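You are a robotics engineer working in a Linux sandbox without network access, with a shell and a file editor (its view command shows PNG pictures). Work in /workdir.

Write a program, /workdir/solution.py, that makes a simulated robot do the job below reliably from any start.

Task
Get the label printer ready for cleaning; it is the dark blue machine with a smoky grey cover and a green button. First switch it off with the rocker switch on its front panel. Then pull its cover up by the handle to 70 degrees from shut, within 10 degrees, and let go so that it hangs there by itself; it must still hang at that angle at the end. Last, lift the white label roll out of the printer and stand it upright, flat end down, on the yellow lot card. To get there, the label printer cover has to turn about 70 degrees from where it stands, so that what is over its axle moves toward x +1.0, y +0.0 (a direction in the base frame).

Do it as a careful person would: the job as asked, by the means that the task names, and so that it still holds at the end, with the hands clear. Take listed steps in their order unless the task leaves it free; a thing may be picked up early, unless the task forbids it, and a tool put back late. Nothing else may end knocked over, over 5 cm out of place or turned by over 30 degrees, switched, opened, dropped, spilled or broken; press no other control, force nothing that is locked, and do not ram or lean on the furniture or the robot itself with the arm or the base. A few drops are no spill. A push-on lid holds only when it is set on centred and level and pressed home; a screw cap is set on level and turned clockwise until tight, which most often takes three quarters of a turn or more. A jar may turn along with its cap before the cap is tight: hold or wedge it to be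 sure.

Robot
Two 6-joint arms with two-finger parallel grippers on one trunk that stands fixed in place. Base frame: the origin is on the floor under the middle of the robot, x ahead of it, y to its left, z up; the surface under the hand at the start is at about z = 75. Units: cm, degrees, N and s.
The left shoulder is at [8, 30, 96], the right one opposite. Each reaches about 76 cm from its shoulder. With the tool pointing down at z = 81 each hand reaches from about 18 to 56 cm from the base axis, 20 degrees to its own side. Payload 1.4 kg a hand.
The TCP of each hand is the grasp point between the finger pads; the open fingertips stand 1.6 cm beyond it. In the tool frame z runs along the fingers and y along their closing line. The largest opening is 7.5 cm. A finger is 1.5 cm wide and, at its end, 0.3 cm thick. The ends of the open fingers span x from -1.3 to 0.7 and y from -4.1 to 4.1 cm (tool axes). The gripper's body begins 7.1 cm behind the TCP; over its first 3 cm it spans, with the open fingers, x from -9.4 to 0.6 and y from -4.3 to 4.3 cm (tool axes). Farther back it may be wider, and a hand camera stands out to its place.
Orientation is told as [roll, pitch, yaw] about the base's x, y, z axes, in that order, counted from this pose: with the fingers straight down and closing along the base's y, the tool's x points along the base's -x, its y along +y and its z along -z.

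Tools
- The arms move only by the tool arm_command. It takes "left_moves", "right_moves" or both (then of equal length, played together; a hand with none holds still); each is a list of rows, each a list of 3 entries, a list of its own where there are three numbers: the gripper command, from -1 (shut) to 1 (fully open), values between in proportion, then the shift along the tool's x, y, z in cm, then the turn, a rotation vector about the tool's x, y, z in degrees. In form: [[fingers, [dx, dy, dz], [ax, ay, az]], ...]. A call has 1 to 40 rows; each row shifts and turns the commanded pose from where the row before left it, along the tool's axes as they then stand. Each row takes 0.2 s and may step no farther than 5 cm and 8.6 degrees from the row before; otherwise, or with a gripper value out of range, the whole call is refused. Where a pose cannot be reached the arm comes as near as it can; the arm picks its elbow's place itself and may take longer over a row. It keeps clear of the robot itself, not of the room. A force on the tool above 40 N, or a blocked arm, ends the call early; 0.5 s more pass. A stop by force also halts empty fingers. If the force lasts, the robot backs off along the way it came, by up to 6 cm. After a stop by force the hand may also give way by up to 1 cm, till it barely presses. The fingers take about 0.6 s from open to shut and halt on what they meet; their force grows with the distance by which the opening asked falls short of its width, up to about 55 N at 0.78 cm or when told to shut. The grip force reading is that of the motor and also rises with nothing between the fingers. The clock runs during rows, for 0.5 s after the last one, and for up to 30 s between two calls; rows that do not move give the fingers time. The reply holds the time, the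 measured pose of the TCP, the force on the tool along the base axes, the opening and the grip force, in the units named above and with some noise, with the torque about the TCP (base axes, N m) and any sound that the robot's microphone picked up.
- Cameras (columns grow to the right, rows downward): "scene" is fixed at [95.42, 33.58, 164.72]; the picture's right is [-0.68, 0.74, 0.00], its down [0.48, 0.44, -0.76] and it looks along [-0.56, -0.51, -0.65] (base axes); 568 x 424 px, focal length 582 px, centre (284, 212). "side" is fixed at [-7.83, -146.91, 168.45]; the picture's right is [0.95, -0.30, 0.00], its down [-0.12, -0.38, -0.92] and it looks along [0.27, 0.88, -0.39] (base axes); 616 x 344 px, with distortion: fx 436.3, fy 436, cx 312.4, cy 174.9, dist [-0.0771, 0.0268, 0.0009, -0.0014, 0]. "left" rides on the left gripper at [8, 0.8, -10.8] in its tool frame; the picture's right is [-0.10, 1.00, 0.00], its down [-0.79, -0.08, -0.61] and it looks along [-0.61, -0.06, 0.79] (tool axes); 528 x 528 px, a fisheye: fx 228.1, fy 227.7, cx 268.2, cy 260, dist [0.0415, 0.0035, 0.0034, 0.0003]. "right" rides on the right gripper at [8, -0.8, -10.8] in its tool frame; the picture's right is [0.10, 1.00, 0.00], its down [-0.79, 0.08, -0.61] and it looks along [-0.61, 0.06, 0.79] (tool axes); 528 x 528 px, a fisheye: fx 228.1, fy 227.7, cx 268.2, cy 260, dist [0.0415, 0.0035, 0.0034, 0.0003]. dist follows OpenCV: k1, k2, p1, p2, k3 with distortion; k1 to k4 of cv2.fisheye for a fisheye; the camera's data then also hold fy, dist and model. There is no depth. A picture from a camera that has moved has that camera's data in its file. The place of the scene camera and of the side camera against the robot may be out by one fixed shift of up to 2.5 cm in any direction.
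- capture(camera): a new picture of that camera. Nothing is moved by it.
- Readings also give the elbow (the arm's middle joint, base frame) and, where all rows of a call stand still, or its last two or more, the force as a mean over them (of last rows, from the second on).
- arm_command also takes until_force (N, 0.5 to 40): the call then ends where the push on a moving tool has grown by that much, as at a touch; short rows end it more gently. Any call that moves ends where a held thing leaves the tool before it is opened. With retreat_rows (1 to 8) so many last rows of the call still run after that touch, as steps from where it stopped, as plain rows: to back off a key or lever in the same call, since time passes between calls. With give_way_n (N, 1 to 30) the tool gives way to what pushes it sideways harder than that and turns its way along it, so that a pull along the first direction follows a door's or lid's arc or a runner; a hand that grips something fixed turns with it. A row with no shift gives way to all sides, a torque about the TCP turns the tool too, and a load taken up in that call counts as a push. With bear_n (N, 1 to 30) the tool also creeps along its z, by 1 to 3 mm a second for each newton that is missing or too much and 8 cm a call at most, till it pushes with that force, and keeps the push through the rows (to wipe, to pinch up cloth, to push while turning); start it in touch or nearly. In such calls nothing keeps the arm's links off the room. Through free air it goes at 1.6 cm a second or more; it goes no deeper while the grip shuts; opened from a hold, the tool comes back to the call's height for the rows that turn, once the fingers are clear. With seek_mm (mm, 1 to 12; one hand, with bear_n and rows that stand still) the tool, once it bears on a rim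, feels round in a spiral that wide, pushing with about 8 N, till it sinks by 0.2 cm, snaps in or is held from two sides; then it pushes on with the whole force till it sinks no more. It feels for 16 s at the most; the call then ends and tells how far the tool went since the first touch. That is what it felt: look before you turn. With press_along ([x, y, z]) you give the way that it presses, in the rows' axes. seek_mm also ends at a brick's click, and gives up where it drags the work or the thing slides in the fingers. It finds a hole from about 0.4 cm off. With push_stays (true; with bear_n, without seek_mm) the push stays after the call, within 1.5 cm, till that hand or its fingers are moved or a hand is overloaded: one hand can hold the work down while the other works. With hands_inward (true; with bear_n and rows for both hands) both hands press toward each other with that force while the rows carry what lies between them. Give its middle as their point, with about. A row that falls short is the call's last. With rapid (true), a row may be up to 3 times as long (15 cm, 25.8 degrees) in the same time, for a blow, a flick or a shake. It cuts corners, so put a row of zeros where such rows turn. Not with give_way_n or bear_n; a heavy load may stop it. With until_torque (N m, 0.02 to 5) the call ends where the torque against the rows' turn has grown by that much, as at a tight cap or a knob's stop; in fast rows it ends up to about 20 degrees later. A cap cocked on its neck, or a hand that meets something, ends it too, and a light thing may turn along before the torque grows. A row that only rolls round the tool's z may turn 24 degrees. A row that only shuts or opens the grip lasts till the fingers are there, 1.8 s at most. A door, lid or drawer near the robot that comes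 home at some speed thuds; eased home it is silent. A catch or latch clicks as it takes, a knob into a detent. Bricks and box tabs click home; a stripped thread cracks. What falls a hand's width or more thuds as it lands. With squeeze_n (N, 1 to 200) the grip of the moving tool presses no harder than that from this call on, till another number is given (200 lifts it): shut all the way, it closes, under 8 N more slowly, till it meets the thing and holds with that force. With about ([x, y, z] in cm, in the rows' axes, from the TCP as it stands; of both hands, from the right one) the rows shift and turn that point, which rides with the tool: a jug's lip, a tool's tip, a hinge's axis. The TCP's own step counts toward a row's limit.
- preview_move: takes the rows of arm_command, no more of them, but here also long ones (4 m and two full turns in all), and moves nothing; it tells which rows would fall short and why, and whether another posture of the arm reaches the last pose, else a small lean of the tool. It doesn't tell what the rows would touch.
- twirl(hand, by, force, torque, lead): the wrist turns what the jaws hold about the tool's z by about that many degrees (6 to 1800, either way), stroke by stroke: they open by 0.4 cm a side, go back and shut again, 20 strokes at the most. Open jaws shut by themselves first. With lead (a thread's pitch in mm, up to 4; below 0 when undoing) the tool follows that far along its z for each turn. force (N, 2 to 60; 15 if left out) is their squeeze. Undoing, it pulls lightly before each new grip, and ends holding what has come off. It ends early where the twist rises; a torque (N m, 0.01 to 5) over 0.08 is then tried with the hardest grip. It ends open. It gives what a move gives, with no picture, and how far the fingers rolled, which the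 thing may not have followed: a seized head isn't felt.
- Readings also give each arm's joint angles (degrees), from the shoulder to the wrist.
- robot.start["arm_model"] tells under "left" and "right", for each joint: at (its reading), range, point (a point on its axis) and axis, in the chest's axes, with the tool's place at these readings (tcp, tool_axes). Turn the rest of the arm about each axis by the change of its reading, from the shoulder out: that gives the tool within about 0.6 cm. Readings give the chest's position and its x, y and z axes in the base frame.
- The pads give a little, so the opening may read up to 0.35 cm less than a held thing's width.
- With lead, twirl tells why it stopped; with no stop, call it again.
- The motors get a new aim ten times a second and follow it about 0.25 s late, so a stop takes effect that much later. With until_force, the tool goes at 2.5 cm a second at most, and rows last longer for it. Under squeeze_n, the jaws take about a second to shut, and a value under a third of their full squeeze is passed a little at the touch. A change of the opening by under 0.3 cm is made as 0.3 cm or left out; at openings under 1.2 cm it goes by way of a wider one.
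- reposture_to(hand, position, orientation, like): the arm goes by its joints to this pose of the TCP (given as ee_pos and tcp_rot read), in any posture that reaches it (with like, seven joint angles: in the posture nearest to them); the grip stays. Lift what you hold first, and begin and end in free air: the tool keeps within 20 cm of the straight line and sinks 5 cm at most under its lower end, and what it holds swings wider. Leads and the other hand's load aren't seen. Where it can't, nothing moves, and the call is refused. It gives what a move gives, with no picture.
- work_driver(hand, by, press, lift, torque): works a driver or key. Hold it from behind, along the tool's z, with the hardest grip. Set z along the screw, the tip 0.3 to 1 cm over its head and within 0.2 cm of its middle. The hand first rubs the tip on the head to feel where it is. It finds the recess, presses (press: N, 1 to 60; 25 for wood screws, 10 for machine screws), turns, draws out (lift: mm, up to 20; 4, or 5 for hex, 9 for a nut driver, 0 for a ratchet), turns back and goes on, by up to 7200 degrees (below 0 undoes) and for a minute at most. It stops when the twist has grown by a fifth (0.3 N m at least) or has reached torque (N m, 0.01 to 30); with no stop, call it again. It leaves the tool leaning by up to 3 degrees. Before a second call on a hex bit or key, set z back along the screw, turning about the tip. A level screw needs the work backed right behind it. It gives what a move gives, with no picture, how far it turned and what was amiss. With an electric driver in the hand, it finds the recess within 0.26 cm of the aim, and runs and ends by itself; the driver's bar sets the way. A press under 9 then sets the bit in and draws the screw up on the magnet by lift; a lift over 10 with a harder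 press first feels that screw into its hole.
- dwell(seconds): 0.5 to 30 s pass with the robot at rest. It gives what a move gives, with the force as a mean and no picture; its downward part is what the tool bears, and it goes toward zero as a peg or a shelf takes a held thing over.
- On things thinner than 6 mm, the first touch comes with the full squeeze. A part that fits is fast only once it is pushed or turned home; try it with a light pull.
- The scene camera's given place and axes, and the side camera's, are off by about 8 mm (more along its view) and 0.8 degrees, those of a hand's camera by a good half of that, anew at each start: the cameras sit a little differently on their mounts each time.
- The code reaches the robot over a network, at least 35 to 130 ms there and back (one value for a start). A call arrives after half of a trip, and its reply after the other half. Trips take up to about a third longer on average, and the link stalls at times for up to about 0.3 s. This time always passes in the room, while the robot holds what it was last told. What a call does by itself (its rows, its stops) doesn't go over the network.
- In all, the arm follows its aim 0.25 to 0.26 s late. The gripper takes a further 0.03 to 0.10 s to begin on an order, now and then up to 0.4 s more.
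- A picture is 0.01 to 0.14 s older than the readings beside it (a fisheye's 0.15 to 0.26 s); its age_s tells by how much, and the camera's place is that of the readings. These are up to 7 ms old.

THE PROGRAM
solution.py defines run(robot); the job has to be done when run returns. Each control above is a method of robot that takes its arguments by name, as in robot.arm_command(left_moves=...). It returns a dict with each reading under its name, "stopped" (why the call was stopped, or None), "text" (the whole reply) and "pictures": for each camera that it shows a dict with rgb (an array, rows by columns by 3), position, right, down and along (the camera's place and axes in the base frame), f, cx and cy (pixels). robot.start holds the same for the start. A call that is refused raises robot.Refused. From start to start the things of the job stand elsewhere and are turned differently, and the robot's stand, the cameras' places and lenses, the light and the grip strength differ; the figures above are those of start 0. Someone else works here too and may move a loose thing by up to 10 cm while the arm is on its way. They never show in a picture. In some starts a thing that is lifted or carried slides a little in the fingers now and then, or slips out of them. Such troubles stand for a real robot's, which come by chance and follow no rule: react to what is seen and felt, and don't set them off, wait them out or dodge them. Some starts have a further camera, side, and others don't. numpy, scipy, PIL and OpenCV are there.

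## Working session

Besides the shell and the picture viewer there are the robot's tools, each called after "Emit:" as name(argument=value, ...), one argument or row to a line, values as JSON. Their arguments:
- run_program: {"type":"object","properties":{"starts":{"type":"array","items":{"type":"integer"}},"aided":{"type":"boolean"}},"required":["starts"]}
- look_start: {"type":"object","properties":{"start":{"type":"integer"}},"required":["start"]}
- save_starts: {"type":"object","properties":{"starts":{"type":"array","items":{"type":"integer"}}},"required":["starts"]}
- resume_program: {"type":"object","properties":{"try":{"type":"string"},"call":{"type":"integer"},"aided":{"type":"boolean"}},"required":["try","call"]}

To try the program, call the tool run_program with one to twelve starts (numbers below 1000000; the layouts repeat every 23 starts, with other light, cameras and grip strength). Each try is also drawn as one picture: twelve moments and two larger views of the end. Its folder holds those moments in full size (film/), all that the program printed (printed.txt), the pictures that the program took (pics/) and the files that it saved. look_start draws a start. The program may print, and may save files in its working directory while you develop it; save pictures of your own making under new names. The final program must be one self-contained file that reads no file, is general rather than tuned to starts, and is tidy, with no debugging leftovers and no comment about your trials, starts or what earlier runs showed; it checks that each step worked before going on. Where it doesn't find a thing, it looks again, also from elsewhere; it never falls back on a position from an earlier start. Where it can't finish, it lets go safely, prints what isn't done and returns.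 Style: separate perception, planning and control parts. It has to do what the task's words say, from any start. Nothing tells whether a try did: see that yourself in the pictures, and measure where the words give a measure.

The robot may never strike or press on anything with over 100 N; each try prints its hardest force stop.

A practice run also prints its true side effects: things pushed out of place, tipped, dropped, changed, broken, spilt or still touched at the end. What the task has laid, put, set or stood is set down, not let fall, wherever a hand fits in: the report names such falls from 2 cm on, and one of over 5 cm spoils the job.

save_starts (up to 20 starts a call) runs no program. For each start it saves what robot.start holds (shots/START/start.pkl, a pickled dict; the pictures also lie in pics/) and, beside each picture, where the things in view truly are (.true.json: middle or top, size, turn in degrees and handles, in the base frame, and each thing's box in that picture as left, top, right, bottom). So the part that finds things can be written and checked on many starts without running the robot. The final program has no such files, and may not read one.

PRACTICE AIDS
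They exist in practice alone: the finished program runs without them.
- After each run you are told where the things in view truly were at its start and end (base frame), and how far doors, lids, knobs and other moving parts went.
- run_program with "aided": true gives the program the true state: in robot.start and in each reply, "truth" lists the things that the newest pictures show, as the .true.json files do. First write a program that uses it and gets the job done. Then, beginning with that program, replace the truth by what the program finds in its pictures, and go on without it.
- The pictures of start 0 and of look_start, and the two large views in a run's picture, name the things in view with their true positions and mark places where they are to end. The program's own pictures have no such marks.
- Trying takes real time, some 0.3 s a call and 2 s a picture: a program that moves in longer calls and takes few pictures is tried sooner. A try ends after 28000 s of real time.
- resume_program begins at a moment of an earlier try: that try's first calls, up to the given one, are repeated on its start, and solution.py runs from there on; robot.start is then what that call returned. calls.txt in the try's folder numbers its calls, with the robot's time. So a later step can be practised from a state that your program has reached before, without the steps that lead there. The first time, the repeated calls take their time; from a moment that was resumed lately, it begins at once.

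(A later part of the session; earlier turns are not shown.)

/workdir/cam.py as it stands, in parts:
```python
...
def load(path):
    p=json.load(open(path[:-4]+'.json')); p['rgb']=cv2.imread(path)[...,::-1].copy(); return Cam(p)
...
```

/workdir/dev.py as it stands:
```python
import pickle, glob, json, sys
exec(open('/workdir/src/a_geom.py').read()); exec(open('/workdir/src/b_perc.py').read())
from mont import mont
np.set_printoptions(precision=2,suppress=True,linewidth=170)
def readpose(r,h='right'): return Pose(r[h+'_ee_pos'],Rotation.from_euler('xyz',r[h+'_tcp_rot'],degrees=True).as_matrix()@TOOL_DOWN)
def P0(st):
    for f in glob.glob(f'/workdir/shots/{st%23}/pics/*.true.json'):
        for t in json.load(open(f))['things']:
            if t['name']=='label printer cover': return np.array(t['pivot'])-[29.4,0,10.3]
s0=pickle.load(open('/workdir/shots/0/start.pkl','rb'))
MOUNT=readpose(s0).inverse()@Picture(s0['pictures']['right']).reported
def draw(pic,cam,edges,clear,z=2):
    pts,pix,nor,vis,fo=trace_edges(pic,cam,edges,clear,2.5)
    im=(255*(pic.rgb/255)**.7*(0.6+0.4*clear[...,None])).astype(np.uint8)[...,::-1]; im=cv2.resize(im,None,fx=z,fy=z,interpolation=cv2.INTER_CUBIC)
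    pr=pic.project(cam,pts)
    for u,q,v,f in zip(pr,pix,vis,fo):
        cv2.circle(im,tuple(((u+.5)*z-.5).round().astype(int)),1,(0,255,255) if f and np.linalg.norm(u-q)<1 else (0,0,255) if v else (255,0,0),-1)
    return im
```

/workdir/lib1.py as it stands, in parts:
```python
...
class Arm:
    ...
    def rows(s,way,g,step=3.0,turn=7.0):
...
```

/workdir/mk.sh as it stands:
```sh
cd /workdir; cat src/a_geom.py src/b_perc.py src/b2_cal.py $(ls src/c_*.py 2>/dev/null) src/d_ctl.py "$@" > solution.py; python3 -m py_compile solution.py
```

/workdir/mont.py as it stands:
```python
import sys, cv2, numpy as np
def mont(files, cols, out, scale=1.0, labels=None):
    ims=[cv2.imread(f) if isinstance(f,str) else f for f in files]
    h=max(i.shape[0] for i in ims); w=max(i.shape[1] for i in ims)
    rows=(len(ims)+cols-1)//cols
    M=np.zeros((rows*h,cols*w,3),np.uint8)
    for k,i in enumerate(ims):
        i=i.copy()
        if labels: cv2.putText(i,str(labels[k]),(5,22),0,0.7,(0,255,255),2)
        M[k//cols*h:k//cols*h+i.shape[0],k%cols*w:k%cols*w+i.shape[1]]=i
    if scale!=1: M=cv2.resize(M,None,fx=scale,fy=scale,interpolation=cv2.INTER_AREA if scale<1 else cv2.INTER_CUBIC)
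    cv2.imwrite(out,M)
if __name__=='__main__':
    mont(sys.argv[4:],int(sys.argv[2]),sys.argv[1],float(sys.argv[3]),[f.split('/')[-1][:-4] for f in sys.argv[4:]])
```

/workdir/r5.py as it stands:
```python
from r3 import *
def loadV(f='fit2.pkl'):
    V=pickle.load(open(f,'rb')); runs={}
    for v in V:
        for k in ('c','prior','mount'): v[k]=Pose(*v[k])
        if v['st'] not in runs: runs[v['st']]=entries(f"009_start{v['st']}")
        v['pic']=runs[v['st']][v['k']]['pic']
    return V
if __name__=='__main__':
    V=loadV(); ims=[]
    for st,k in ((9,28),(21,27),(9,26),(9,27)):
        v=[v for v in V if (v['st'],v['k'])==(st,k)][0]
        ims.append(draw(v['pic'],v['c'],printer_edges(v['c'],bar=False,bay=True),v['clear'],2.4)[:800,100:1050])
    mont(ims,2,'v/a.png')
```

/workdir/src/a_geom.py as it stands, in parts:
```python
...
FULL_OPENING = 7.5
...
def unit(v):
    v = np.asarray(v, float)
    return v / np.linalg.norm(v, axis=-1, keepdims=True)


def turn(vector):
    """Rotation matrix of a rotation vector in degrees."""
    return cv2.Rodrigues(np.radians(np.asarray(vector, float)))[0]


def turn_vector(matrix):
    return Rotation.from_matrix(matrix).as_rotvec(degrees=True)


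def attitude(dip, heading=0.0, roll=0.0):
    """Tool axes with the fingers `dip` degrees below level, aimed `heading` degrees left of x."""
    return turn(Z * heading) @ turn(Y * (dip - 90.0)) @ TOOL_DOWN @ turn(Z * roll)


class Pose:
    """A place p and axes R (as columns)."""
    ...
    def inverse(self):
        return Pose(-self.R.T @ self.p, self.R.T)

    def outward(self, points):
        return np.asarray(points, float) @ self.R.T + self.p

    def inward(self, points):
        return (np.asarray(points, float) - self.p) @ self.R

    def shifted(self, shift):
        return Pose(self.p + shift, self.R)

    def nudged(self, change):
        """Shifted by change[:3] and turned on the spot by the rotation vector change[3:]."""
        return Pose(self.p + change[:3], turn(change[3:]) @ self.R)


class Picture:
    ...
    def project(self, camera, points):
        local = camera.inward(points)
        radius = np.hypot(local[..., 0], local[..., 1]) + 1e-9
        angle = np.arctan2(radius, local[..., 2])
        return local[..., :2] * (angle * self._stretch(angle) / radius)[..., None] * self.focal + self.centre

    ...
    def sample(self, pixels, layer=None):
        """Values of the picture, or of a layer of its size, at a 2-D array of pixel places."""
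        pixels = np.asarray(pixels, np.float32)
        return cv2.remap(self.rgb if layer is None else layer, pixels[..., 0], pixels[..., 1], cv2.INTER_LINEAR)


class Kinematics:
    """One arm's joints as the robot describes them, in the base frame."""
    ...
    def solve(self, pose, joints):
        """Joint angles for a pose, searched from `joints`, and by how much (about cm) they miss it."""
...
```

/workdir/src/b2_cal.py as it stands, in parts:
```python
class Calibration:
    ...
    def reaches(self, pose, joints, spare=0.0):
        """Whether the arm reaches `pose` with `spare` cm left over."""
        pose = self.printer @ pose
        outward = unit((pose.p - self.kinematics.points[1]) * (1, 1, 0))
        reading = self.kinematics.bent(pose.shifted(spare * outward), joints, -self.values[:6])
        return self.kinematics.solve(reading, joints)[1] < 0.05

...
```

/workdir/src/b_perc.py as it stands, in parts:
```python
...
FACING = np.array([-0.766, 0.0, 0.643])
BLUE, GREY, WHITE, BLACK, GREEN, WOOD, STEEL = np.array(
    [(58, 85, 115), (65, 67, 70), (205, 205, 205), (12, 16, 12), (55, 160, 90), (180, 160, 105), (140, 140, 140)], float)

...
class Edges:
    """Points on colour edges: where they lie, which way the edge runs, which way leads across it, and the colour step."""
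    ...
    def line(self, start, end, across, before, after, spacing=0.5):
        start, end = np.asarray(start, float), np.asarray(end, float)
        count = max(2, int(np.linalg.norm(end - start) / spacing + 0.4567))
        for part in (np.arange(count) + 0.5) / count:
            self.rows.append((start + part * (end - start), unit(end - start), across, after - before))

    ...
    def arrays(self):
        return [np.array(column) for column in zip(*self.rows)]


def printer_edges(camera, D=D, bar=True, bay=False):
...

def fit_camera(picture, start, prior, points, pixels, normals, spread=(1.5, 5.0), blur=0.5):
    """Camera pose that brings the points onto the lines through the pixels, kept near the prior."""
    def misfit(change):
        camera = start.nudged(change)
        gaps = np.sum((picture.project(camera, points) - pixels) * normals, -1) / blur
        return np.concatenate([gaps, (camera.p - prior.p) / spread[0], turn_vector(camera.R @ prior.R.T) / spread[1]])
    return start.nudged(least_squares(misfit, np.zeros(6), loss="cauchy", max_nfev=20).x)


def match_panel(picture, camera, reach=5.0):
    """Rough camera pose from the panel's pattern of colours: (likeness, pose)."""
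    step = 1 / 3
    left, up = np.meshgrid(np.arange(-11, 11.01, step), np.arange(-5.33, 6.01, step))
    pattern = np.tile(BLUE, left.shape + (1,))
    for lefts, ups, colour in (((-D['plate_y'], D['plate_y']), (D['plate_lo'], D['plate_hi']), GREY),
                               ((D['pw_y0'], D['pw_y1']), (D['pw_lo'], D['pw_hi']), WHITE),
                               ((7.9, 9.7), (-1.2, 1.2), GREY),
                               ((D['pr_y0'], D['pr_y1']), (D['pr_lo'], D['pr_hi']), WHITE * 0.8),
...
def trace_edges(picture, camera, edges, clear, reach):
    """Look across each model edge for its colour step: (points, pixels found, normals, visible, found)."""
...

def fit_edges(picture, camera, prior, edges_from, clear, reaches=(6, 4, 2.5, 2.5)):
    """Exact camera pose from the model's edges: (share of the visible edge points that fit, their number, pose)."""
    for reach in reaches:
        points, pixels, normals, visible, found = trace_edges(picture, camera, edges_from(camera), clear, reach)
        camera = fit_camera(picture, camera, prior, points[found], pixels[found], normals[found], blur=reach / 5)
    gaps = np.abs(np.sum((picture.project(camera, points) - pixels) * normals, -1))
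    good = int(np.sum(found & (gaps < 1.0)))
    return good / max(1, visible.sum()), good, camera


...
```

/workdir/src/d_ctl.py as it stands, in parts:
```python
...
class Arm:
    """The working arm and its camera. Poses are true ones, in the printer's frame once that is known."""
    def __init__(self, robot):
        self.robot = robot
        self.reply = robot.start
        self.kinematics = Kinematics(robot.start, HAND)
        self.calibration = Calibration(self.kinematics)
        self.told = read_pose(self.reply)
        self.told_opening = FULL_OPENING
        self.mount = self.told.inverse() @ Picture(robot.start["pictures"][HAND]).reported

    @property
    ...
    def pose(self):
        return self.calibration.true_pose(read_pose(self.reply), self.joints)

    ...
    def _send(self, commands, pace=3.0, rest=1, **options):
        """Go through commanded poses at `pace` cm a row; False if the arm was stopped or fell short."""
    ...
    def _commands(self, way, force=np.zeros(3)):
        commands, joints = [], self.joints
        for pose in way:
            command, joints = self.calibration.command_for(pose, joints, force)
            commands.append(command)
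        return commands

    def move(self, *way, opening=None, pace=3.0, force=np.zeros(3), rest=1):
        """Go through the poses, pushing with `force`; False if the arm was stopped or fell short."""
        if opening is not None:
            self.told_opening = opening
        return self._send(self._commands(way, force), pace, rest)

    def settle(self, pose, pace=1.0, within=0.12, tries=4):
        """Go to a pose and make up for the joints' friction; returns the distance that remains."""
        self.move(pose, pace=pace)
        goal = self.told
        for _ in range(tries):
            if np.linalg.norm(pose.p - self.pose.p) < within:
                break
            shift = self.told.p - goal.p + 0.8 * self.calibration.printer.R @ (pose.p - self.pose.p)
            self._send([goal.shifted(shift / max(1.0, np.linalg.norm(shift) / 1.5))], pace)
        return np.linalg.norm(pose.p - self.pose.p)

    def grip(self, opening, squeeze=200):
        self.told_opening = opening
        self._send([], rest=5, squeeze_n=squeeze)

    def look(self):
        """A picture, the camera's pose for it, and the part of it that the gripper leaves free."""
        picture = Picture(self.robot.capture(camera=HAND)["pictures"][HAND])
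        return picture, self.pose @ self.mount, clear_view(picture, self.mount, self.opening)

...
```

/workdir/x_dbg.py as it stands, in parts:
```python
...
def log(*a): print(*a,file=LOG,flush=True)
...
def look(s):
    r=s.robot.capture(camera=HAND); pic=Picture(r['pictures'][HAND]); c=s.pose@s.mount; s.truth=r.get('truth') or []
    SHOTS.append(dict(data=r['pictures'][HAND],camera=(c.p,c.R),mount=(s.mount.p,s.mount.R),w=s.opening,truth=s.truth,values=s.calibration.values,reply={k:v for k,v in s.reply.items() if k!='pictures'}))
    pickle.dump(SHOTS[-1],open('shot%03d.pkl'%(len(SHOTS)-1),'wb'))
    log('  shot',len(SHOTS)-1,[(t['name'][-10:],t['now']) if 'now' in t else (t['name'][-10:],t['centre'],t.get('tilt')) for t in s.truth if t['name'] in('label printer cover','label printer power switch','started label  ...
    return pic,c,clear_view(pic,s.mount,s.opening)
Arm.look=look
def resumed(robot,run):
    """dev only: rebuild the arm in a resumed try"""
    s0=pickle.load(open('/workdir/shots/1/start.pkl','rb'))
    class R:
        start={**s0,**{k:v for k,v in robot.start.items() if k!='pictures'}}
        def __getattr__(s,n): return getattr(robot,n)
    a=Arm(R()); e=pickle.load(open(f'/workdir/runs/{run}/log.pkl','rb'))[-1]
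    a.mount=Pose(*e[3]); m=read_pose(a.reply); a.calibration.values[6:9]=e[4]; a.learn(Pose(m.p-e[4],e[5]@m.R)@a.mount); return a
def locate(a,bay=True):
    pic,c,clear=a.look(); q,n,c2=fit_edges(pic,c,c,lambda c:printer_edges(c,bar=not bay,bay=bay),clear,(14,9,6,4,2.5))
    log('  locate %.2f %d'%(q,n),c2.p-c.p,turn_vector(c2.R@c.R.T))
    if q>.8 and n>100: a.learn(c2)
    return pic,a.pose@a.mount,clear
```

View /workdir/v/a.png

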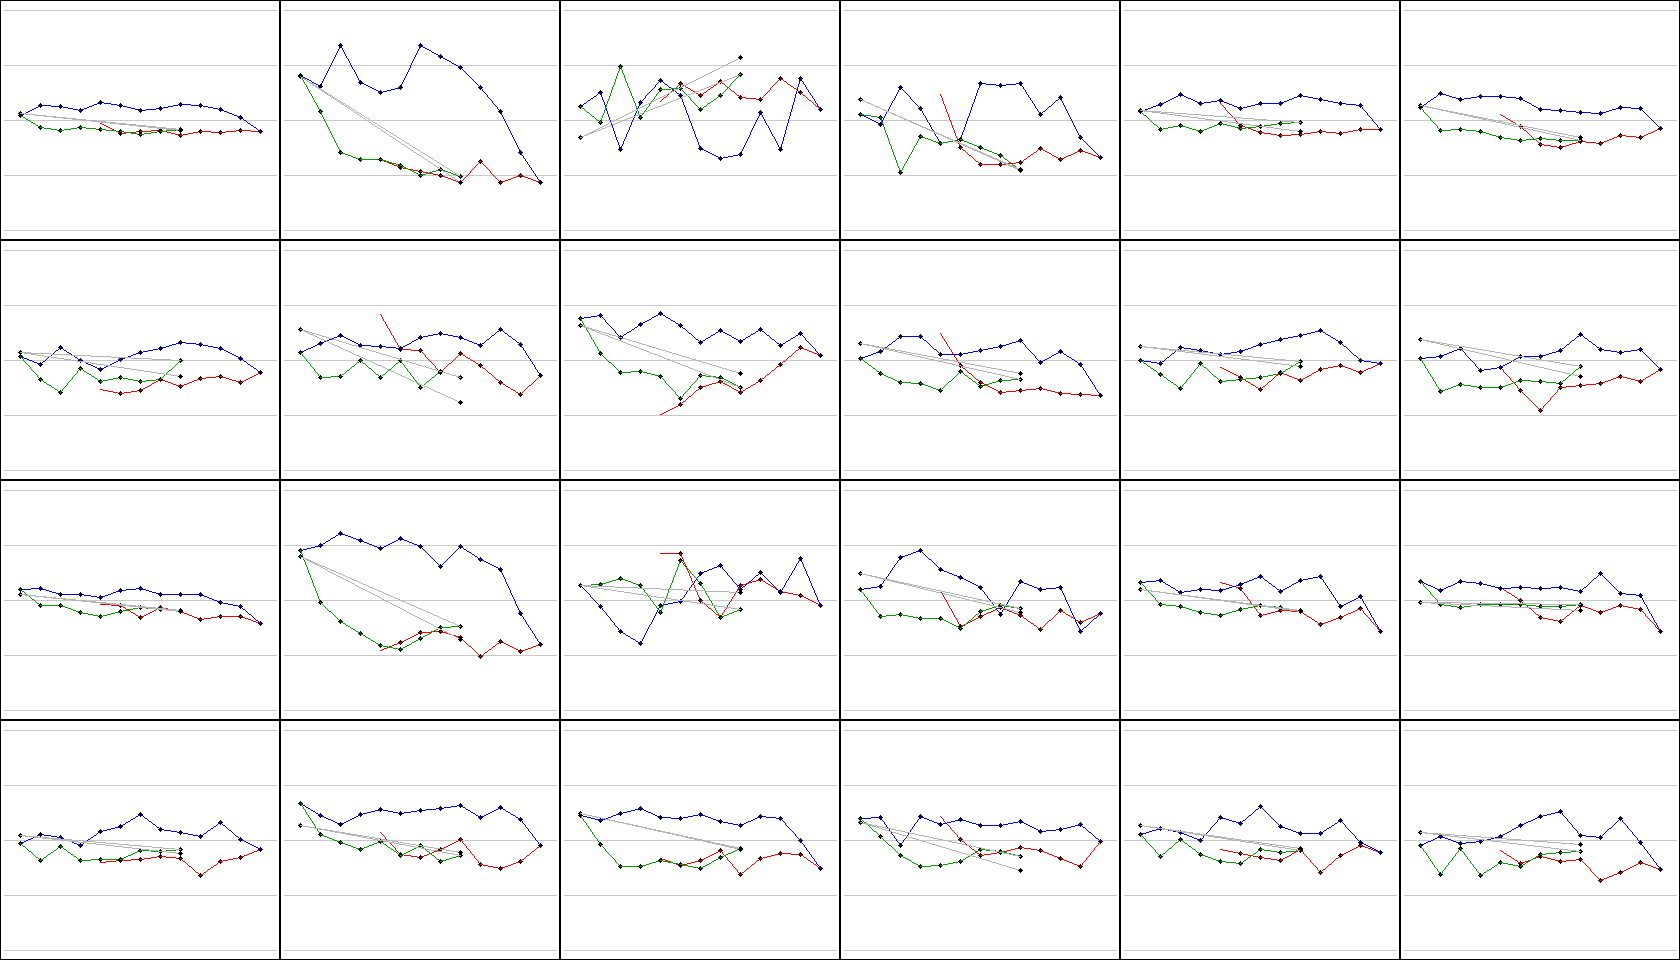

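```bash
cd /workdir; cat > r8.py <<'E'
from dev import *
import time
K=Kinematics(s0,'right')
def between(a,b,n=8): return np.linspace(a,b,n)
def hand(opening):
    pts=[]
    for s in (1,-1):
        for a,b in (((.7,0,1.6),(.6,0,-6.5)),((.7,.3,1.6),(0,2.6,-5.7)),((-.8,.3,1.6),(-7,2.6,-6.5)),((-.8,0,1.6),(-7,0,-6.5))):
            pts+=[(*((p+Y*opening/2)*(1,s,1)),0) for p in between(a,b)]
    pts+=[(x,y,z,0) for x in (-9.4,-6,-2.7,.6) for y in (-4.3,0,4.3) for z in (-7.1,-10.1)]
    pts+=[(-4.4,0,z,3.5) for z in (-12,-16,-20)]
    pts+=[(*MOUNT.outward([x,y,z]),0) for x in (-1.6,0,1.6) for y in (-1.25,1.25) for z in (-1.6,.7)]
    pts+=[(5,-.5,-12.5,1),(2,0,-13.5,1)]
    return np.array(pts)
BOX=np.array([((6.8,-11,-6.4),(10.1,11,10.3)),((9,9.88,-6.4),(29.5,11,10.3)),((9,-11,-6.4),(29.5,-9.88,10.3)),((28.15,-11,-6.4),(29.5,11,10.3)),((3.2,-3,6.2),(7,3,7.4)),((-3,-11,-6.4),(29,11,3.4))])
def bd(p,B):
    d=np.maximum(B[:,0]-p[:,None],p[:,None]-B[:,1]); return (np.linalg.norm(np.maximum(d,0),axis=-1)+np.minimum(d.max(-1),0)).min(1)
COV=Pose([29.4,0,10.3],turn(Y*70))
def clearance(T,H):
    p=T.outward(H[:,:3]); d=np.minimum(bd(p,BOX),bd(COV.inward(p),np.array([((-20,-11.3,0),(0,11.3,6))])))-H[:,3]
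    return d.min(),d.argmin()
def grasp(c,dip,h,phi,s):
    R=attitude(dip,h,phi); yo=s*R[:,1]; w=unit(yo*(1,1,0)); si=-yo[2]; co=np.sqrt(1-si*si)
    mi=(1.05-.85*si)/co; go=(2.2+1.6*max(si,0))/co+.9
    return Pose(c+1.4*w+yo*(go-mi)/2-R@[-.2,0,0.05],R),go+mi,np.degrees(np.arcsin(si))
if __name__=='__main__':
  for P,c in (((48.8,-10),(22.1,-5.2)),((48.8,-10),(22.5,0.1)),((48.8,-10),(21.1,-.6)),((48.8,-10),(23,4)),((48.8,-10),(20.5,5)),((48.8,-10),(18.4,5.6)),((48.8,-10),(19.8,-2)),((48.8,-10),(16.3,-3.3)),((48.8,-5),(15.5,5)),((48.8,-5),(20,3)),((43.8,-15),(21.6,6)),((43.8,-15),(23,0)),((48.8,-10),(14.5,-5.8))):
    c=np.array([*c,8.9]); P=np.array([*P,81.4]); h0=np.degrees(np.arctan2(c[1]+P[1]+30,c[0]+P[0]-6)); out=[]; t0=time.time()
    for dh in (-24,-12,0,12,24,36):
      for phi in (-112,-90,-75,-60,-45,-30,-15,0,15,30,45,60,75,90,112):
        for s in (1,-1):
            if grasp(c,45,h0+dh,phi,s)[2]<-5: continue
            lo,hi=20,90
            for _ in range(6):
                d=(lo+hi)/2; T,w,eps=grasp(c,d,h0+dh,phi,s)
                q,m=K.solve(T.shifted(P+.6*turn(Z*h0)@X),K.home)
                if m<.05: lo=d
                else: hi=d
            if lo==20: continue
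            for d in (lo,lo-4,lo-8):
              T,w,eps=grasp(c,d,h0+dh,phi,s)
              if w>7.4: continue
              cl,i=clearance(T,hand(w))
              out.append((round(eps),round(cl,1),int(i),round(d),dh,phi,s,round(w,1)))
    print(P[:2],c[:2],'h0 %.0f'%h0,'%.1fs'%(time.time()-t0))
    best=-9
    for o in sorted(out,key=lambda o:(o[0],-o[1])):
        if o[1]>best+.35 and best<1.8: best=o[1]; print('     e%d clear %.1f idx %d dip %d dh %d phi %d s %d w %.1f'%o)
E
python3 r8.py
```

```text
[ 48.8 -10. ] [22.1 -5.2] h0 13 3.7s
     e0 clear 1.2 idx 46 dip 36 dh 36 phi 0 s 1 w 4.2
     e11 clear 2.0 idx 45 dip 41 dh 36 phi -15 s 1 w 4.4
[ 48.8 -10. ] [22.5  0.1] h0 17 3.7s
     e0 clear -0.3 idx 92 dip 30 dh 12 phi 0 s -1 w 4.2
     e29 clear 0.6 idx 99 dip 46 dh 12 phi -45 s 1 w 5.0
     e31 clear 1.5 idx 96 dip 44 dh 36 phi -45 s 1 w 5.1
[ 48.8 -10. ] [21.1 -0.6] h0 17 3.7s
     e0 clear 0.5 idx 100 dip 25 dh 36 phi 0 s -1 w 4.2
     e21 clear 1.1 idx 100 dip 44 dh 36 phi -30 s 1 w 4.7
[ 48.8 -10. ] [23.  4.] h0 20 3.8s
     e0 clear 1.4 idx 99 dip 27 dh 36 phi 0 s 1 w 4.2
[ 48.8 -10. ] [20.5  5. ] h0 22 3.7s
     e0 clear 0.8 idx 93 dip 26 dh 24 phi 0 s -1 w 4.2
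[ 48.8 -10. ] [18.4  5.6] h0 23 3.6s
     e0 clear 1.1 idx 96 dip 41 dh -24 phi 0 s -1 w 4.2
     e11 clear 1.5 idx 92 dip 44 dh -24 phi 15 s -1 w 4.3
[ 48.8 -10. ] [19.8 -2. ] h0 16 3.5s
     e0 clear 0.9 idx 46 dip 31 dh 36 phi 0 s -1 w 4.2
[ 48.8 -10. ] [16.3 -3.3] h0 16 3.6s
     e0 clear 2.9 idx 5 dip 51 dh -12 phi 0 s 1 w 4.2
[48.8 -5. ] [15.5  5. ] h0 27 3.7s
     e0 clear 1.7 idx 100 dip 44 dh -12 phi 0 s -1 w 4.2
[48.8 -5. ] [20.  3.] h0 24 3.7s
     e0 clear -0.4 idx 97 dip 24 dh 24 phi 0 s -1 w 4.2
     e22 clear 0.0 idx 100 dip 41 dh -12 phi 30 s -1 w 4.7
     e30 clear 0.4 idx 96 dip 45 dh -12 phi 45 s -1 w 5.1
     e37 clear 0.9 idx 96 dip 46 dh 0 phi 60 s -1 w 5.5
[ 43.8 -15. ] [21.6  6. ] h0 19 3.5s
     e0 clear 0.3 idx 100 dip 51 dh -12 phi 0 s -1 w 4.2
     e16 clear 1.2 idx 68 dip 56 dh -24 phi 30 s -1 w 4.5
     e19 clear 2.4 idx 40 dip 69 dh 0 phi 112 s -1 w 4.6
[ 43.8 -15. ] [23.  0.] h0 14 3.7s
     e0 clear -0.0 idx 64 dip 51 dh -12 phi 0 s -1 w 4.2
     e9 clear 0.7 idx 64 dip 53 dh 24 phi -15 s 1 w 4.3
     e16 clear 2.0 idx 100 dip 57 dh 24 phi -30 s 1 w 4.5
[ 48.8 -10. ] [14.5 -5.8] h0 14 3.5s
     e0 clear 2.0 idx 37 dip 54 dh -24 phi 0 s 1 w 4.2
```

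```bash
cd /workdir; python3 - <<'E'
s=open('src/b_perc.py').read()
old=s[s.index("def fit_camera("):s.index("def match_panel(")]
new='''def fit_camera(picture, start, prior, points, pixels, normals, blur, sway=5.0, pivot=None):
    """Camera pose that brings the points onto the lines through the pixels.

    It is kept near the prior: within about `sway` degrees, turned about the pivot or else on the spot."""
    pivot = prior.p if pivot is None else pivot
    def misfit(change):
        camera = start.nudged(change)
        gaps = np.sum((picture.project(camera, points) - pixels) * normals, -1) / blur
        return np.concatenate([gaps, (camera.inward(pivot) - prior.inward(pivot)) / 1.5, turn_vector(camera.R @ prior.R.T) / sway])
    return start.nudged(least_squares(misfit, np.zeros(6), loss="cauchy", max_nfev=20).x)


'''
s=s.replace(old,new)
s=s.replace("def fit_edges(picture, camera, prior, edges_from, clear, reaches=(6, 4, 2.5, 2.5)):","def fit_edges(picture, camera, prior, edges_from, clear, reaches=(14, 9, 6, 4, 2.5), **options):")
s=s.replace("normals[found], blur=reach / 5)","normals[found], reach / 5, **options)")
open('src/b_perc.py','w').write(s)
E
cat > src/b1_roll.py <<'E'


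ROLL_RADIUS, CORE_RADIUS, ROLL_HEIGHT = 3.6, 2.0, 5.5


def roll_edges(camera):
    """Outline and core of the roll, in a frame at the middle of its top face."""
    edges = Edges()
    rim, ground = WHITE, np.array([125.0, 125.0, 95.0])
    for angle in np.arange(0, 360, 9):
        out, along = turn(Z * angle).T[:2]
        edges.rows.append((CORE_RADIUS * out, along, out, rim - BROWN))
        facing = unit(camera.p - ROLL_RADIUS * out) @ out > 0
        edges.rows.append((ROLL_RADIUS * out, along, out, (ground - rim) * (0.4 if facing else 1.0)))
    bearing = np.degrees(np.arctan2(camera.p[1], camera.p[0]))
    spread = np.degrees(np.arccos(min(1.0, ROLL_RADIUS / np.hypot(*camera.p[:2]))))
    for side in (1, -1) if spread > 50 else ():
        out = turn(Z * (bearing + side * spread))[:, 0]
        edges.line(ROLL_RADIUS * out - 0.3 * Z, ROLL_RADIUS * out - 3.5 * Z, out, rim, ground, 0.4)
    return edges.arrays()


def level_view(picture, camera, clear, height, xs, ys, step=0.2):
    """The picture laid onto a level plane: (places, colours, visible), each a grid."""
    places = np.stack(np.meshgrid(np.arange(*xs, step), np.arange(*ys, step), [height], indexing="ij"), -1)[:, :, 0]
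    pixels = picture.project(camera, places)
    return places, picture.sample(pixels), picture.sample(pixels, clear) > 0.99


def find_roll(picture, camera, clear, height, xs, ys):
    """Middle of the top face of an upright roll at about this height, within these bounds, or None."""
    step, margin = 0.2, ROLL_RADIUS + 1
    places, colours, visible = level_view(picture, camera, clear, height, (xs[0] - margin, xs[1] + margin), (ys[0] - margin, ys[1] + margin), step)
    whiteness, visible = np.log(colours.min(-1) + 12), visible.astype(np.float32)
    across, along = np.meshgrid(*2 * [step * np.arange(-23, 24)])
    radius, sector = np.hypot(across, along), np.floor(np.arctan2(along, across) / np.pi * 3) % 6
    def mean(part):
        kernel = (part / part.sum()).astype(np.float32)
        share = cv2.filter2D(visible, -1, kernel, borderType=cv2.BORDER_CONSTANT)
        return np.ma.masked_array(cv2.filter2D(whiteness * visible, -1, kernel) / np.maximum(share, 0.01), share < 0.4)
    ring = np.ma.stack([mean((radius > 2.4) & (radius < 3.2) & (sector == k)) for k in range(6)])
    contrast = (ring.min(0) - mean(radius < 1.6)).filled(0.0) * (ring.count(0) >= 4)
    for _ in range(3):
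        best = np.unravel_index(contrast.argmax(), contrast.shape)
        if contrast[best] < 0.25:
            return None
        roll = fit_roll(picture, camera, clear, Pose(places[best]))
        if roll is not None and abs(roll.p[2] - height) < 1.5:
            return roll.p
        contrast[np.linalg.norm(places - places[best], axis=-1) < 3] = 0
    return None


def fit_roll(picture, camera, clear, guess, sway=0.3, reaches=(8, 5, 3, 2.5)):
    """The roll's pose from its edges near a guess, or None if they are not there."""
    prior = guess.inverse() @ camera
    share, count, seen = fit_edges(picture, prior, prior, roll_edges, clear, reaches, sway=sway, pivot=np.zeros(3))
    DBG.append((share, count))
    return camera @ seen.inverse() if share > 0.55 and count > 35 else None
DBG=[]
E
sed -i 's/^BLUE, GREY, WHITE, BLACK, GREEN, WOOD, STEEL = np.array(/BLUE, GREY, WHITE, BLACK, GREEN, WOOD, STEEL, BROWN = np.array(/; s/(180, 160, 105), (140, 140, 140)\], float)/(180, 160, 105), (140, 140, 140), (90, 70, 45)], float)/' src/b_perc.py
sed -i "s#exec(open('/workdir/src/b_perc.py').read())#exec(open('/workdir/src/b_perc.py').read()); exec(open('/workdir/src/b1_roll.py').read())#" dev.py
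sed -i 's#src/b_perc.py src/b2#src/b_perc.py src/b1_roll.py src/b2#' mk.sh
cat > r9.py <<'E'
from r5 import *
import time
V=[v for v in loadV('fit3.pkl') if v['op']]; ims=[]
for v in V:
    q,n,c=fit_edges(v['pic'],v['c'],v['prior'],lambda c:printer_edges(c,bar=False,bay=True),v['clear'],(2.5,2.5))
    tr=[t for t in v['truth'] if t['name']=='started label roll'][0]; tr=np.array(tr['centre'])+[0,0,2.75]-P0(v['st'])
    DBG.clear(); t0=time.time(); p=find_roll(v['pic'],c,v['clear'],8.9,(13,25),(-7,7))
    print(v['st'],v['k'],None if p is None else p-tr,[(round(float(a),2),b) for a,b in DBG],'%.2fs'%(time.time()-t0))
    if p is not None and v['st'] in(9,19) and v['k'] in(25,27,28,26):
        cr=Pose(p).inverse()@c; u=(v['pic'].project(c,p)*5).astype(int); ims.append(draw(v['pic'],cr,roll_edges(cr),v['clear'],5)[u[1]-200:u[1]+200,u[0]-220:u[0]+220])
mont(ims,4,'v/a.png')
E
python3 r9.py
```

```text
9 24 [-0.26 -0.07  0.43] [(1.0, 96)] 0.05s
9 25 [-0.47 -0.04  0.54] [(1.0, 96)] 0.05s
9 26 [-0.33 -0.06  0.46] [(1.0, 96)] 0.05s
9 27 [-0.21 -0.11  0.34] [(0.92, 88)] 0.05s
9 28 [-0.36  0.05  0.66] [(0.91, 87)] 0.05s
9 29 [-0.45 -0.04  0.54] [(1.0, 96)] 0.05s
19 23 [-0.76 -0.04  0.67] [(0.99, 95)] 0.05s
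19 24 [-0.78 -0.05  0.72] [(0.99, 95)] 0.04s
19 25 [-0.58 -0.06  0.62] [(0.99, 95)] 0.05s
19 26 [-0.27 -0.18  0.42] [(0.99, 95)] 0.05s
19 27 [-0.37  0.08  0.71] [(0.92, 88)] 0.05s
19 28 [-0.79 -0.06  0.74] [(0.99, 95)] 0.04s
21 23 [-0.32 -0.12  0.36] [(0.98, 94)] 0.05s
21 24 [-0.27 -0.1   0.34] [(0.99, 95)] 0.05s
21 25 [-0.35 -0.14  0.39] [(1.0, 96)] 0.04s
21 26 [-0.22 -0.2   0.32] [(0.92, 88)] 0.04s
21 27 [-0.22 -0.15  0.58] [(0.84, 81)] 0.06s
21 28 [-0.31 -0.09  0.36] [(0.99, 95)] 0.05s
0 24 [-0.57 -0.16  0.53] [(0.92, 88)] 0.06s
0 25 [-0.59 -0.15  0.56] [(0.92, 88)] 0.05s
0 26 [-0.5  -0.14  0.47] [(0.92, 88)] 0.05s
0 27 [-0.4  -0.24  0.43] [(0.97, 93)] 0.05s
0 28 [-0.34 -0.06  0.66] [(0.88, 84)] 0.05s
0 29 [-0.5  -0.12  0.53] [(0.92, 88)] 0.05s
```

View /workdir/v/a.png

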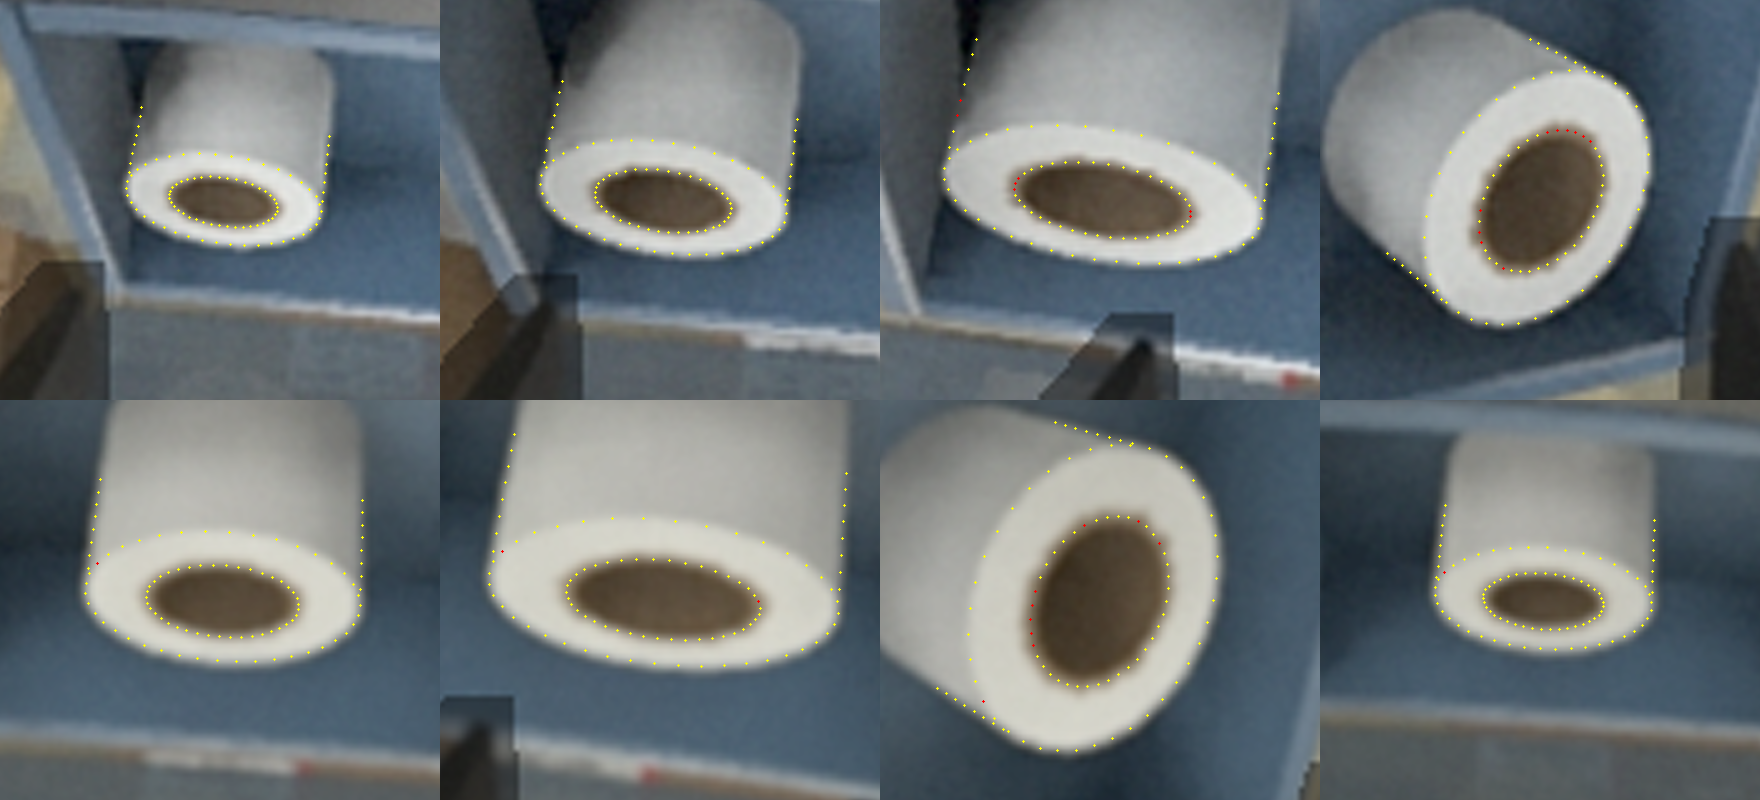

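```bash
cd /workdir; cat > r10.py <<'E'
from r5 import *
V=[v for v in loadV('fit3.pkl') if v['op']]; O=[]
for v in V:
    q,n,c=fit_edges(v['pic'],v['c'],v['prior'],lambda c:printer_edges(c,bar=False,bay=True),v['clear'],(2.5,2.5))
    tr=[t for t in v['truth'] if t['name']=='started label roll'][0]; tr=np.array(tr['centre'])+[0,0,2.75]-P0(v['st'])
    p=find_roll(v['pic'],c,v['clear'],8.9,(13,25),(-7,7)); cr=Pose(p).inverse()@c
    pts,pix,nor,vis,fo=trace_edges(v['pic'],cr,roll_edges(cr),v['clear'],3)
    O.append((v['pic'],c,tr,pts[fo],pix[fo],nor[fo],v['st']))
def res(x):
    r=[]
    for i,(pic,c,tr,pts,pix,nor,st) in enumerate(O):
        inner=np.hypot(pts[:,0],pts[:,1])<3; P=pts.copy(); P[:,:2]*=np.where(inner,1+x[0]/2.0,1+x[1]/3.6)[:,None]
        r.append((np.sum((pic.project(c,P+tr+x[2:5]+x[6+3*i:9+3*i])-pix)*nor,-1)+x[5]*np.where(inner,-1,1))/.4)
    return np.concatenate(r+[x[6:]/.03])
s=least_squares(res,np.zeros(6+3*len(O)),loss='soft_l1'); print('dr,dR',s.x[:2],'off',s.x[2:5],'bloom px',s.x[5]); print(s.x[6:].reshape(-1,3).std(0))
E
python3 r10.py
```

```text
dr,dR [ 0.15 -0.03] off [-0.1  -0.08  0.34] bloom px 0.4297939719335615
[0.01 0.03 0.06]
```

```bash
cd /workdir; sed -i 's/ROLL_RADIUS, CORE_RADIUS, ROLL_HEIGHT = 3.6, 2.0, 5.5/ROLL_RADIUS, CORE_RADIUS, ROLL_HEIGHT = 3.6, 2.11, 5.5/' src/b1_roll.py; python3 r9.py | awk '{print}' | sed -n '1,6p;13,16p'
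python3 - <<'E'
s=open('/workdir/src/d_ctl.py').read()
a=s.index("    def settle("); b=s.index("    def grip(")
s=s[:a]+'''    def creep(self, pose, step=1.0, within=0.2, tries=3):
        """Go straight to a pose in short moves that make up for the joints' friction; returns the distance left."""
        start = self.pose
        count = max(1, int(np.ceil(np.linalg.norm(pose.p - start.p) / step)))
        swing = turn_vector(pose.R @ start.R.T)
        for k in range(1, count + tries + 1):
            part = min(1.0, k / count)
            goal = Pose(start.p + part * (pose.p - start.p), turn(part * swing) @ start.R)
            if not self._send(self._commands([goal.shifted(self.lead)]), pace=0.6):
                break
            miss = goal.p - self.pose.p
            if k >= count and np.linalg.norm(miss) < within:
                break
            self.lead = self.lead + 0.6 * miss
            self.lead /= max(1.0, np.linalg.norm(self.lead) / 1.8)
        return np.linalg.norm(pose.p - self.pose.p)

'''+s[b:]
s=s.replace("        return self._send(self._commands(way, force), pace, rest)","        self.lead = np.zeros(3)\n        return self._send(self._commands(way, force), pace, rest)")
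s=s.replace("        self.told_opening = FULL_OPENING\n","        self.told_opening = FULL_OPENING\n        self.lead = np.zeros(3)\n")
open('/workdir/src/d_ctl.py','w').write(s)
s=open('/workdir/x_dbg.py').read()
a=s.index("    a=Arm(R())"); b=s.index("def locate(")
s=s[:a]+'''    import glob
    a=Arm(R()); e=pickle.load(open(sorted(glob.glob(f'/workdir/runs/{run}/shot*.pkl'))[shot],'rb'))
    a.mount=Pose(*e['mount']); a.calibration.values=e['values']; a.calibration.views=[(Pose(*v[0]),v[1],Pose(*v[2])) for v in e.get('views',[])]; a.told_opening=a.opening; return a
'''+s[b:]
s=s.replace("def resumed(robot,run):","def resumed(robot,run,shot=-1):").replace("values=s.calibration.values,","values=s.calibration.values,views=[((v[0].p,v[0].R),v[1],(v[2].p,v[2].R)) for v in s.calibration.views],")
open('/workdir/x_dbg.py','w').write(s)
E
cat > e7.py <<'E'
def steepest(a,f):
    lo,hi=20,85
    for _ in range(6):
        d=(lo+hi)/2
        if a.calibration.reaches(f(d),a.kinematics.home,.6): lo=d
        else: hi=d
    return lo
def run(robot):
    a=resumed(robot,'010_start9')
    a.move(Pose([8,0,22],attitude(45,10))); locate(a)
    a.move(Pose([6,0,22],attitude(50,15,50)),Pose([11,0,19],attitude(55,15,90)),opening=0)
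    p=find_roll(*locate(a),9.2,(13,25),(-7,7)); log('roll',p)
    tip=np.array([.3,0,1.6]); h=17; fw=turn(Z*h)@X
    hook=lambda c,d: Pose(c+.8*fw-1.0*Z-attitude(d,h,90)@tip,attitude(d,h,90))
    d=steepest(a,lambda d:hook(p,d)); log('dip',d); g=hook(p,d)
    a.move(g.shifted(-4*g.R[:,2])); p=find_roll(*locate(a),9.2,(13,25),(-7,7)); log('roll',p); g=hook(p,d)
    log('left',a.creep(g.shifted(-2*g.R[:,2]))); log('left',a.creep(g)); a.look()
    goal=np.array([15.8,-1.5,p[2]])
    for k in range(1,6):
        c=p+(goal-p)*k/5; a.creep(hook(c,d+2*k),step=1.5,tries=0); a.look()
    g=a.pose; a.creep(g.shifted(.5*fw),tries=0); a.move(g.shifted(-5*g.R[:,2]+Z),pace=1); log('roll',find_roll(*locate(a),9.2,(13,25),(-7,7)))
E
bash mk.sh x_dbg.py e7.py; tail -1 runs/010_start9/calls.txt
```

```text
9 24 [-0.08 -0.09  0.36] [(1.0, 96)] 0.06s
9 25 [-0.27 -0.06  0.44] [(1.0, 96)] 0.04s
9 26 [-0.21 -0.08  0.41] [(1.0, 96)] 0.04s
9 27 [-0.17 -0.11  0.32] [(0.98, 94)] 0.04s
9 28 [-0.32  0.04  0.61] [(0.99, 95)] 0.05s
9 29 [-0.2  -0.07  0.41] [(1.0, 96)] 0.04s
21 23 [-0.14 -0.09  0.28] [(0.98, 94)] 0.05s
21 24 [-0.11 -0.07  0.26] [(0.99, 95)] 0.04s
21 25 [-0.27 -0.12  0.34] [(1.0, 96)] 0.04s
21 26 [-0.21 -0.2   0.32] [(0.99, 95)] 0.04s
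133 118.2 s arm_command
```

Emit:
resume_program(
  try="010_start9",
  call=133,
  aided=true,
)

```text
start 9: the program ran to its end; ended at 149 s after 33 calls; force stops 0; side effects: none; picture: runs/012_start9/film.png
truly, at the start (base frame, cm): label printer power switch middle [48.2, -1.2, 82.8], turned to 50.0 degrees (shut 0.0, open 50.0); label printer cover middle [67.9, -10.0, 92.8], turned to -0.0 degrees (shut 0.0, open 100.0); lot card middle [29.0, -7.0, 75.0], turned -85.0 degrees; date coder heat switch middle [47.3, 34.0, 81.8], turned to -0.0 degrees (shut 0.0, open 50.0); check weigher power switch middle [49.2, -37.2, 82.8], turned to 50.0 degrees (shut 0.0, open 50.0); pre-inked stamp middle [35.0, -21.0, 78.9], turned -90.0 degrees; label printer print button middle [49.0, -17.8, 82.9], slid to -0.0 (shut 0.0, open 0.5); packing list middle [32.0, 20.0, 75.0], its own corners [[23.9, 10.0, 75.0], [38.6, 9.0, 75.0], [40.1, 30.0, 75.0], [25.4, 31.0, 75.0]], 100% lying open; sample pouch middle [32.0, 52.0, 75.2]; check weigher tare button middle [50.0, -58.0, 82.9], slid to -0.0 (shut 0.0, open 0.5); check weigher pan middle [65.5, -48.0, 86.8], slid to -0.0 (shut -0.3, open 1.1); pouch sealer time dial middle [47.9, 62.0, 82.2], turned to 0.0 degrees (shut 0.0, open 120.0); date coder arm middle [70.0, 24.0, 105.8], turned to -0.0 degrees (shut 0.0, open 34.0); pouch sealer power switch middle [48.2, 69.5, 82.8], turned to 50.0 degrees (shut 0.0, open 50.0); sample pouch middle [32.0, 68.0, 75.2]; code scanner power switch middle [49.2, -72.0, 82.8], turned to 50.0 degrees (shut 0.0, open 50.0)
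truly, at the end (base frame, cm): label printer power switch middle [47.3, -1.2, 81.8], turned to -0.0 degrees (shut 0.0, open 50.0); label printer cover middle [75.7, -10.0, 101.8], turned to 70.3 degrees (shut 0.0, open 100.0); started label roll middle [65.7, -11.1, 87.5], turned -68.0 degrees; lot card middle [29.0, -7.0, 75.0], turned -85.0 degrees; date coder heat switch middle [47.3, 34.0, 81.8], turned to -0.0 degrees (shut 0.0, open 50.0); label printer print button middle [49.0, -17.8, 82.9], slid to -0.0 (shut 0.0, open 0.5); packing list middle [32.0, 20.0, 75.0], its own corners [[23.9, 10.0, 75.0], [38.6, 9.0, 75.0], [40.1, 30.0, 75.0], [25.4, 31.0, 75.0]], 100% lying open; sample pouch middle [32.0, 52.0, 75.2]; check weigher power switch middle [49.2, -37.2, 82.8], turned to 50.0 degrees (shut 0.0, open 50.0); pre-inked stamp middle [35.0, -21.0, 78.9], turned -90.0 degrees; bare label core middle [91.0, -10.0, 77.7], turned -90.0 degrees; pouch sealer time dial middle [47.9, 62.0, 82.2], turned to 0.0 degrees (shut 0.0, open 120.0); date coder arm middle [70.0, 24.0, 105.8], turned to -0.0 degrees (shut 0.0, open 34.0); check weigher pan middle [65.5, -48.0, 86.8], slid to -0.0 (shut -0.3, open 1.1); pouch sealer power switch middle [48.2, 69.5, 82.8], turned to 50.0 degrees (shut 0.0, open 50.0); sample pouch middle [32.0, 68.0, 75.2]
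truly, parts that move: label printer power switch turns from 0 (shut) to 50 (open) degrees: 50 at the start, -0 to 50 on the way, -0 at the end; label printer cover turns from 0 (shut) to 100 (open) degrees: -0 at the start, -0 to 70.3 on the way, 70.3 at the end; date coder heat switch turns from 0 (shut) to 50 (open) degrees: -0 at the start, -0 to -0 on the way, -0 at the end; check weigher power switch turns from 0 (shut) to 50 (open) degrees: 50 at the start, 50 to 50 on the way, 50 at the end; label printer print button slides from 0 (shut) to 5 (open) mm: -0 at the start, -0 to -0 on the way, -0 at the end; check weigher tare button slides from 0 (shut) to 5 (open) mm: -0 at the start, -0 to -0 on the way, -0 at the end; check weigher pan slides from -3 (shut) to 11 (open) mm: -0 at the start, -0 to -0 on the way, -0 at the end; pouch sealer time dial turns from 0 (shut) to 120 (open) degrees: 0 at the start, 0 to 0 on the way, 0 at the end
```

```bash
cd /workdir; sed -E "s/\('wer switch', -0.0\), //; s/\('lot card[^)]*\)//; s/ w [0-9.]+ [0-9.]+ q.*//" $(ls -d runs/*|tail -1)/log.txt | cut -c1-130
```

```text
t 119.6 at [ 8.    0.07 21.33] dip 46 lag [-0.01  0.07 -0.67] F [3.2, 0.7, 0.3]
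  shot 0 [('nter cover', 70.3), ('label roll', [71.3, -9.9, 87.5], 0), ]
  locate 0.97 176 [ 0.09 -0.2   0.04] [ 0.09  0.09 -0.01]
t 123.1 at [10.91  0.29 18.65] dip 56 lag [-0.12  0.28 -0.34] F [-6.7, -2.0, -2.4]
  shot 1 [('nter cover', 70.3), ('label roll', [71.3, -9.9, 87.5], 0), ]
  locate 0.96 224 [-0.11  0.03  0.09] [-0.16 -0.01 -0.08]
roll [22.14  0.05  9.55]
dip 38.28125
t 124.9 at [18.54 -0.79 12.1 ] dip 39 lag [-0.27  0.48  0.08] F [-2.1, -0.2, 1.8]
  shot 2 [('nter cover', 70.3), ('label roll', [71.3, -9.9, 87.5], 0), ]
  locate 0.94 87 [-0.    0.98 -0.49] [-1.65  0.1  -0.53]
roll [22.41 -0.42  9.52]
t 126.2 at [18.96 -0.49 11.28] dip 39 lag [-0.31  0.44 -0.37] F [-13.4, -3.9, -0.7]
t 127.4 at [19.89 -0.96 11.19] dip 39 lag [-0.19  0.44 -0.23] F [-8.6, -1.1, -0.1]
t 128.5 at [20.58 -1.29 10.7 ] dip 39 lag [-0.17  0.38 -0.28] F [-7.5, -1.0, -0.9]
left 0.059555831900233905
t 129.7 at [21.35 -1.1  10.29] dip 39 lag [-0.15  0.34 -0.05] F [-6.0, -0.9, -0.3]
t 130.8 at [22.16 -0.88 10.15] dip 38 lag [-0.03  0.33  0.51] F [-5.4, -0.5, 1.1]
t 131.8 at [22.29 -0.87 10.13] dip 37 lag [0.17 0.33 0.86] F [0.6, -0.7, 2.4]
t 132.8 at [22.51 -0.73 10.11] dip 36 lag [0.55 0.48 1.19] F [5.5, 1.3, 3.5]
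t 133.7 at [22.53 -0.78 10.13] dip 35 lag [0.87 0.52 1.56] F [7.8, 1.5, 2.7]
left 0.7814354871157143
  shot 3 [('nter cover', 70.3), ('label roll', [71.8, -9.8, 87.5], 0), ]
t 134.9 at [22.07 -0.86 10.18] dip 33 lag [1.11 0.57 1.64] F [6.1, 2.5, 2.0]
t 136.3 at [21.26 -0.9  10.12] dip 35 lag [1.43 0.72 2.02] F [7.3, 2.1, 1.4]
  shot 4 [('nter cover', 70.3), ('label roll', [71.4, -9.9, 87.5], 0), ]
t 137.3 at [20.58 -1.01 10.11] dip 34 lag [1.21 0.6  1.69] F [7.1, 1.7, 3.4]
t 138.4 at [20.01 -1.03 10.09] dip 37 lag [1.55 0.77 1.9 ] F [2.1, -1.0, 1.7]
  shot 5 [('nter cover', 70.3), ('label roll', [70.3, -10.1, 87.5], 0), ]
t 139.4 at [19.28 -1.17 10.06] dip 36 lag [1.26 0.63 1.57] F [3.9, -0.2, 1.8]
t 140.6 at [18.66 -1.29 10.11] dip 39 lag [1.56 0.75 1.81] F [5.9, 2.0, 2.3]
  shot 6 [('nter cover', 70.3), ('label roll', [69.0, -10.4, 87.5], 0), ]
t 141.6 at [17.95 -1.41 10.09] dip 39 lag [1.29 0.62 1.53] F [6.3, 1.2, 2.1]
t 142.8 at [17.31 -1.48 10.09] dip 41 lag [1.54 0.76 1.72] F [4.8, 1.0, 1.3]
  shot 7 [('nter cover', 70.3), ('label roll', [67.8, -10.7, 87.5], 0), ]
t 143.8 at [16.69 -1.63 10.07] dip 41 lag [1.36 0.62 1.47] F [5.3, 1.1, 1.8]
t 144.9 at [16.   -1.72 10.05] dip 44 lag [1.56 0.72 1.59] F [0.7, -0.3, 0.7]
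  shot 8 [('nter cover', 70.3), ('label roll', [66.6, -11.0, 87.5], 0), ]
t 146.3 at [16.17 -1.69 10.06] dip 41 lag [0.88 0.41 1.29] F [2.7, 1.3, 2.3]
t 148.5 at [12.76 -2.44 13.2 ] dip 45 lag [ 0.15  0.36 -1.28] F [5.8, 1.7, -0.7]
  shot 9 [('nter cover', 70.3), ('label roll', [65.7, -11.1, 87.5], 0), ]
  locate 0.85 143 [0.14 0.07 0.08] [-0.08  0.81 -0.1 ]
roll [16.75 -1.33  9.24]
```

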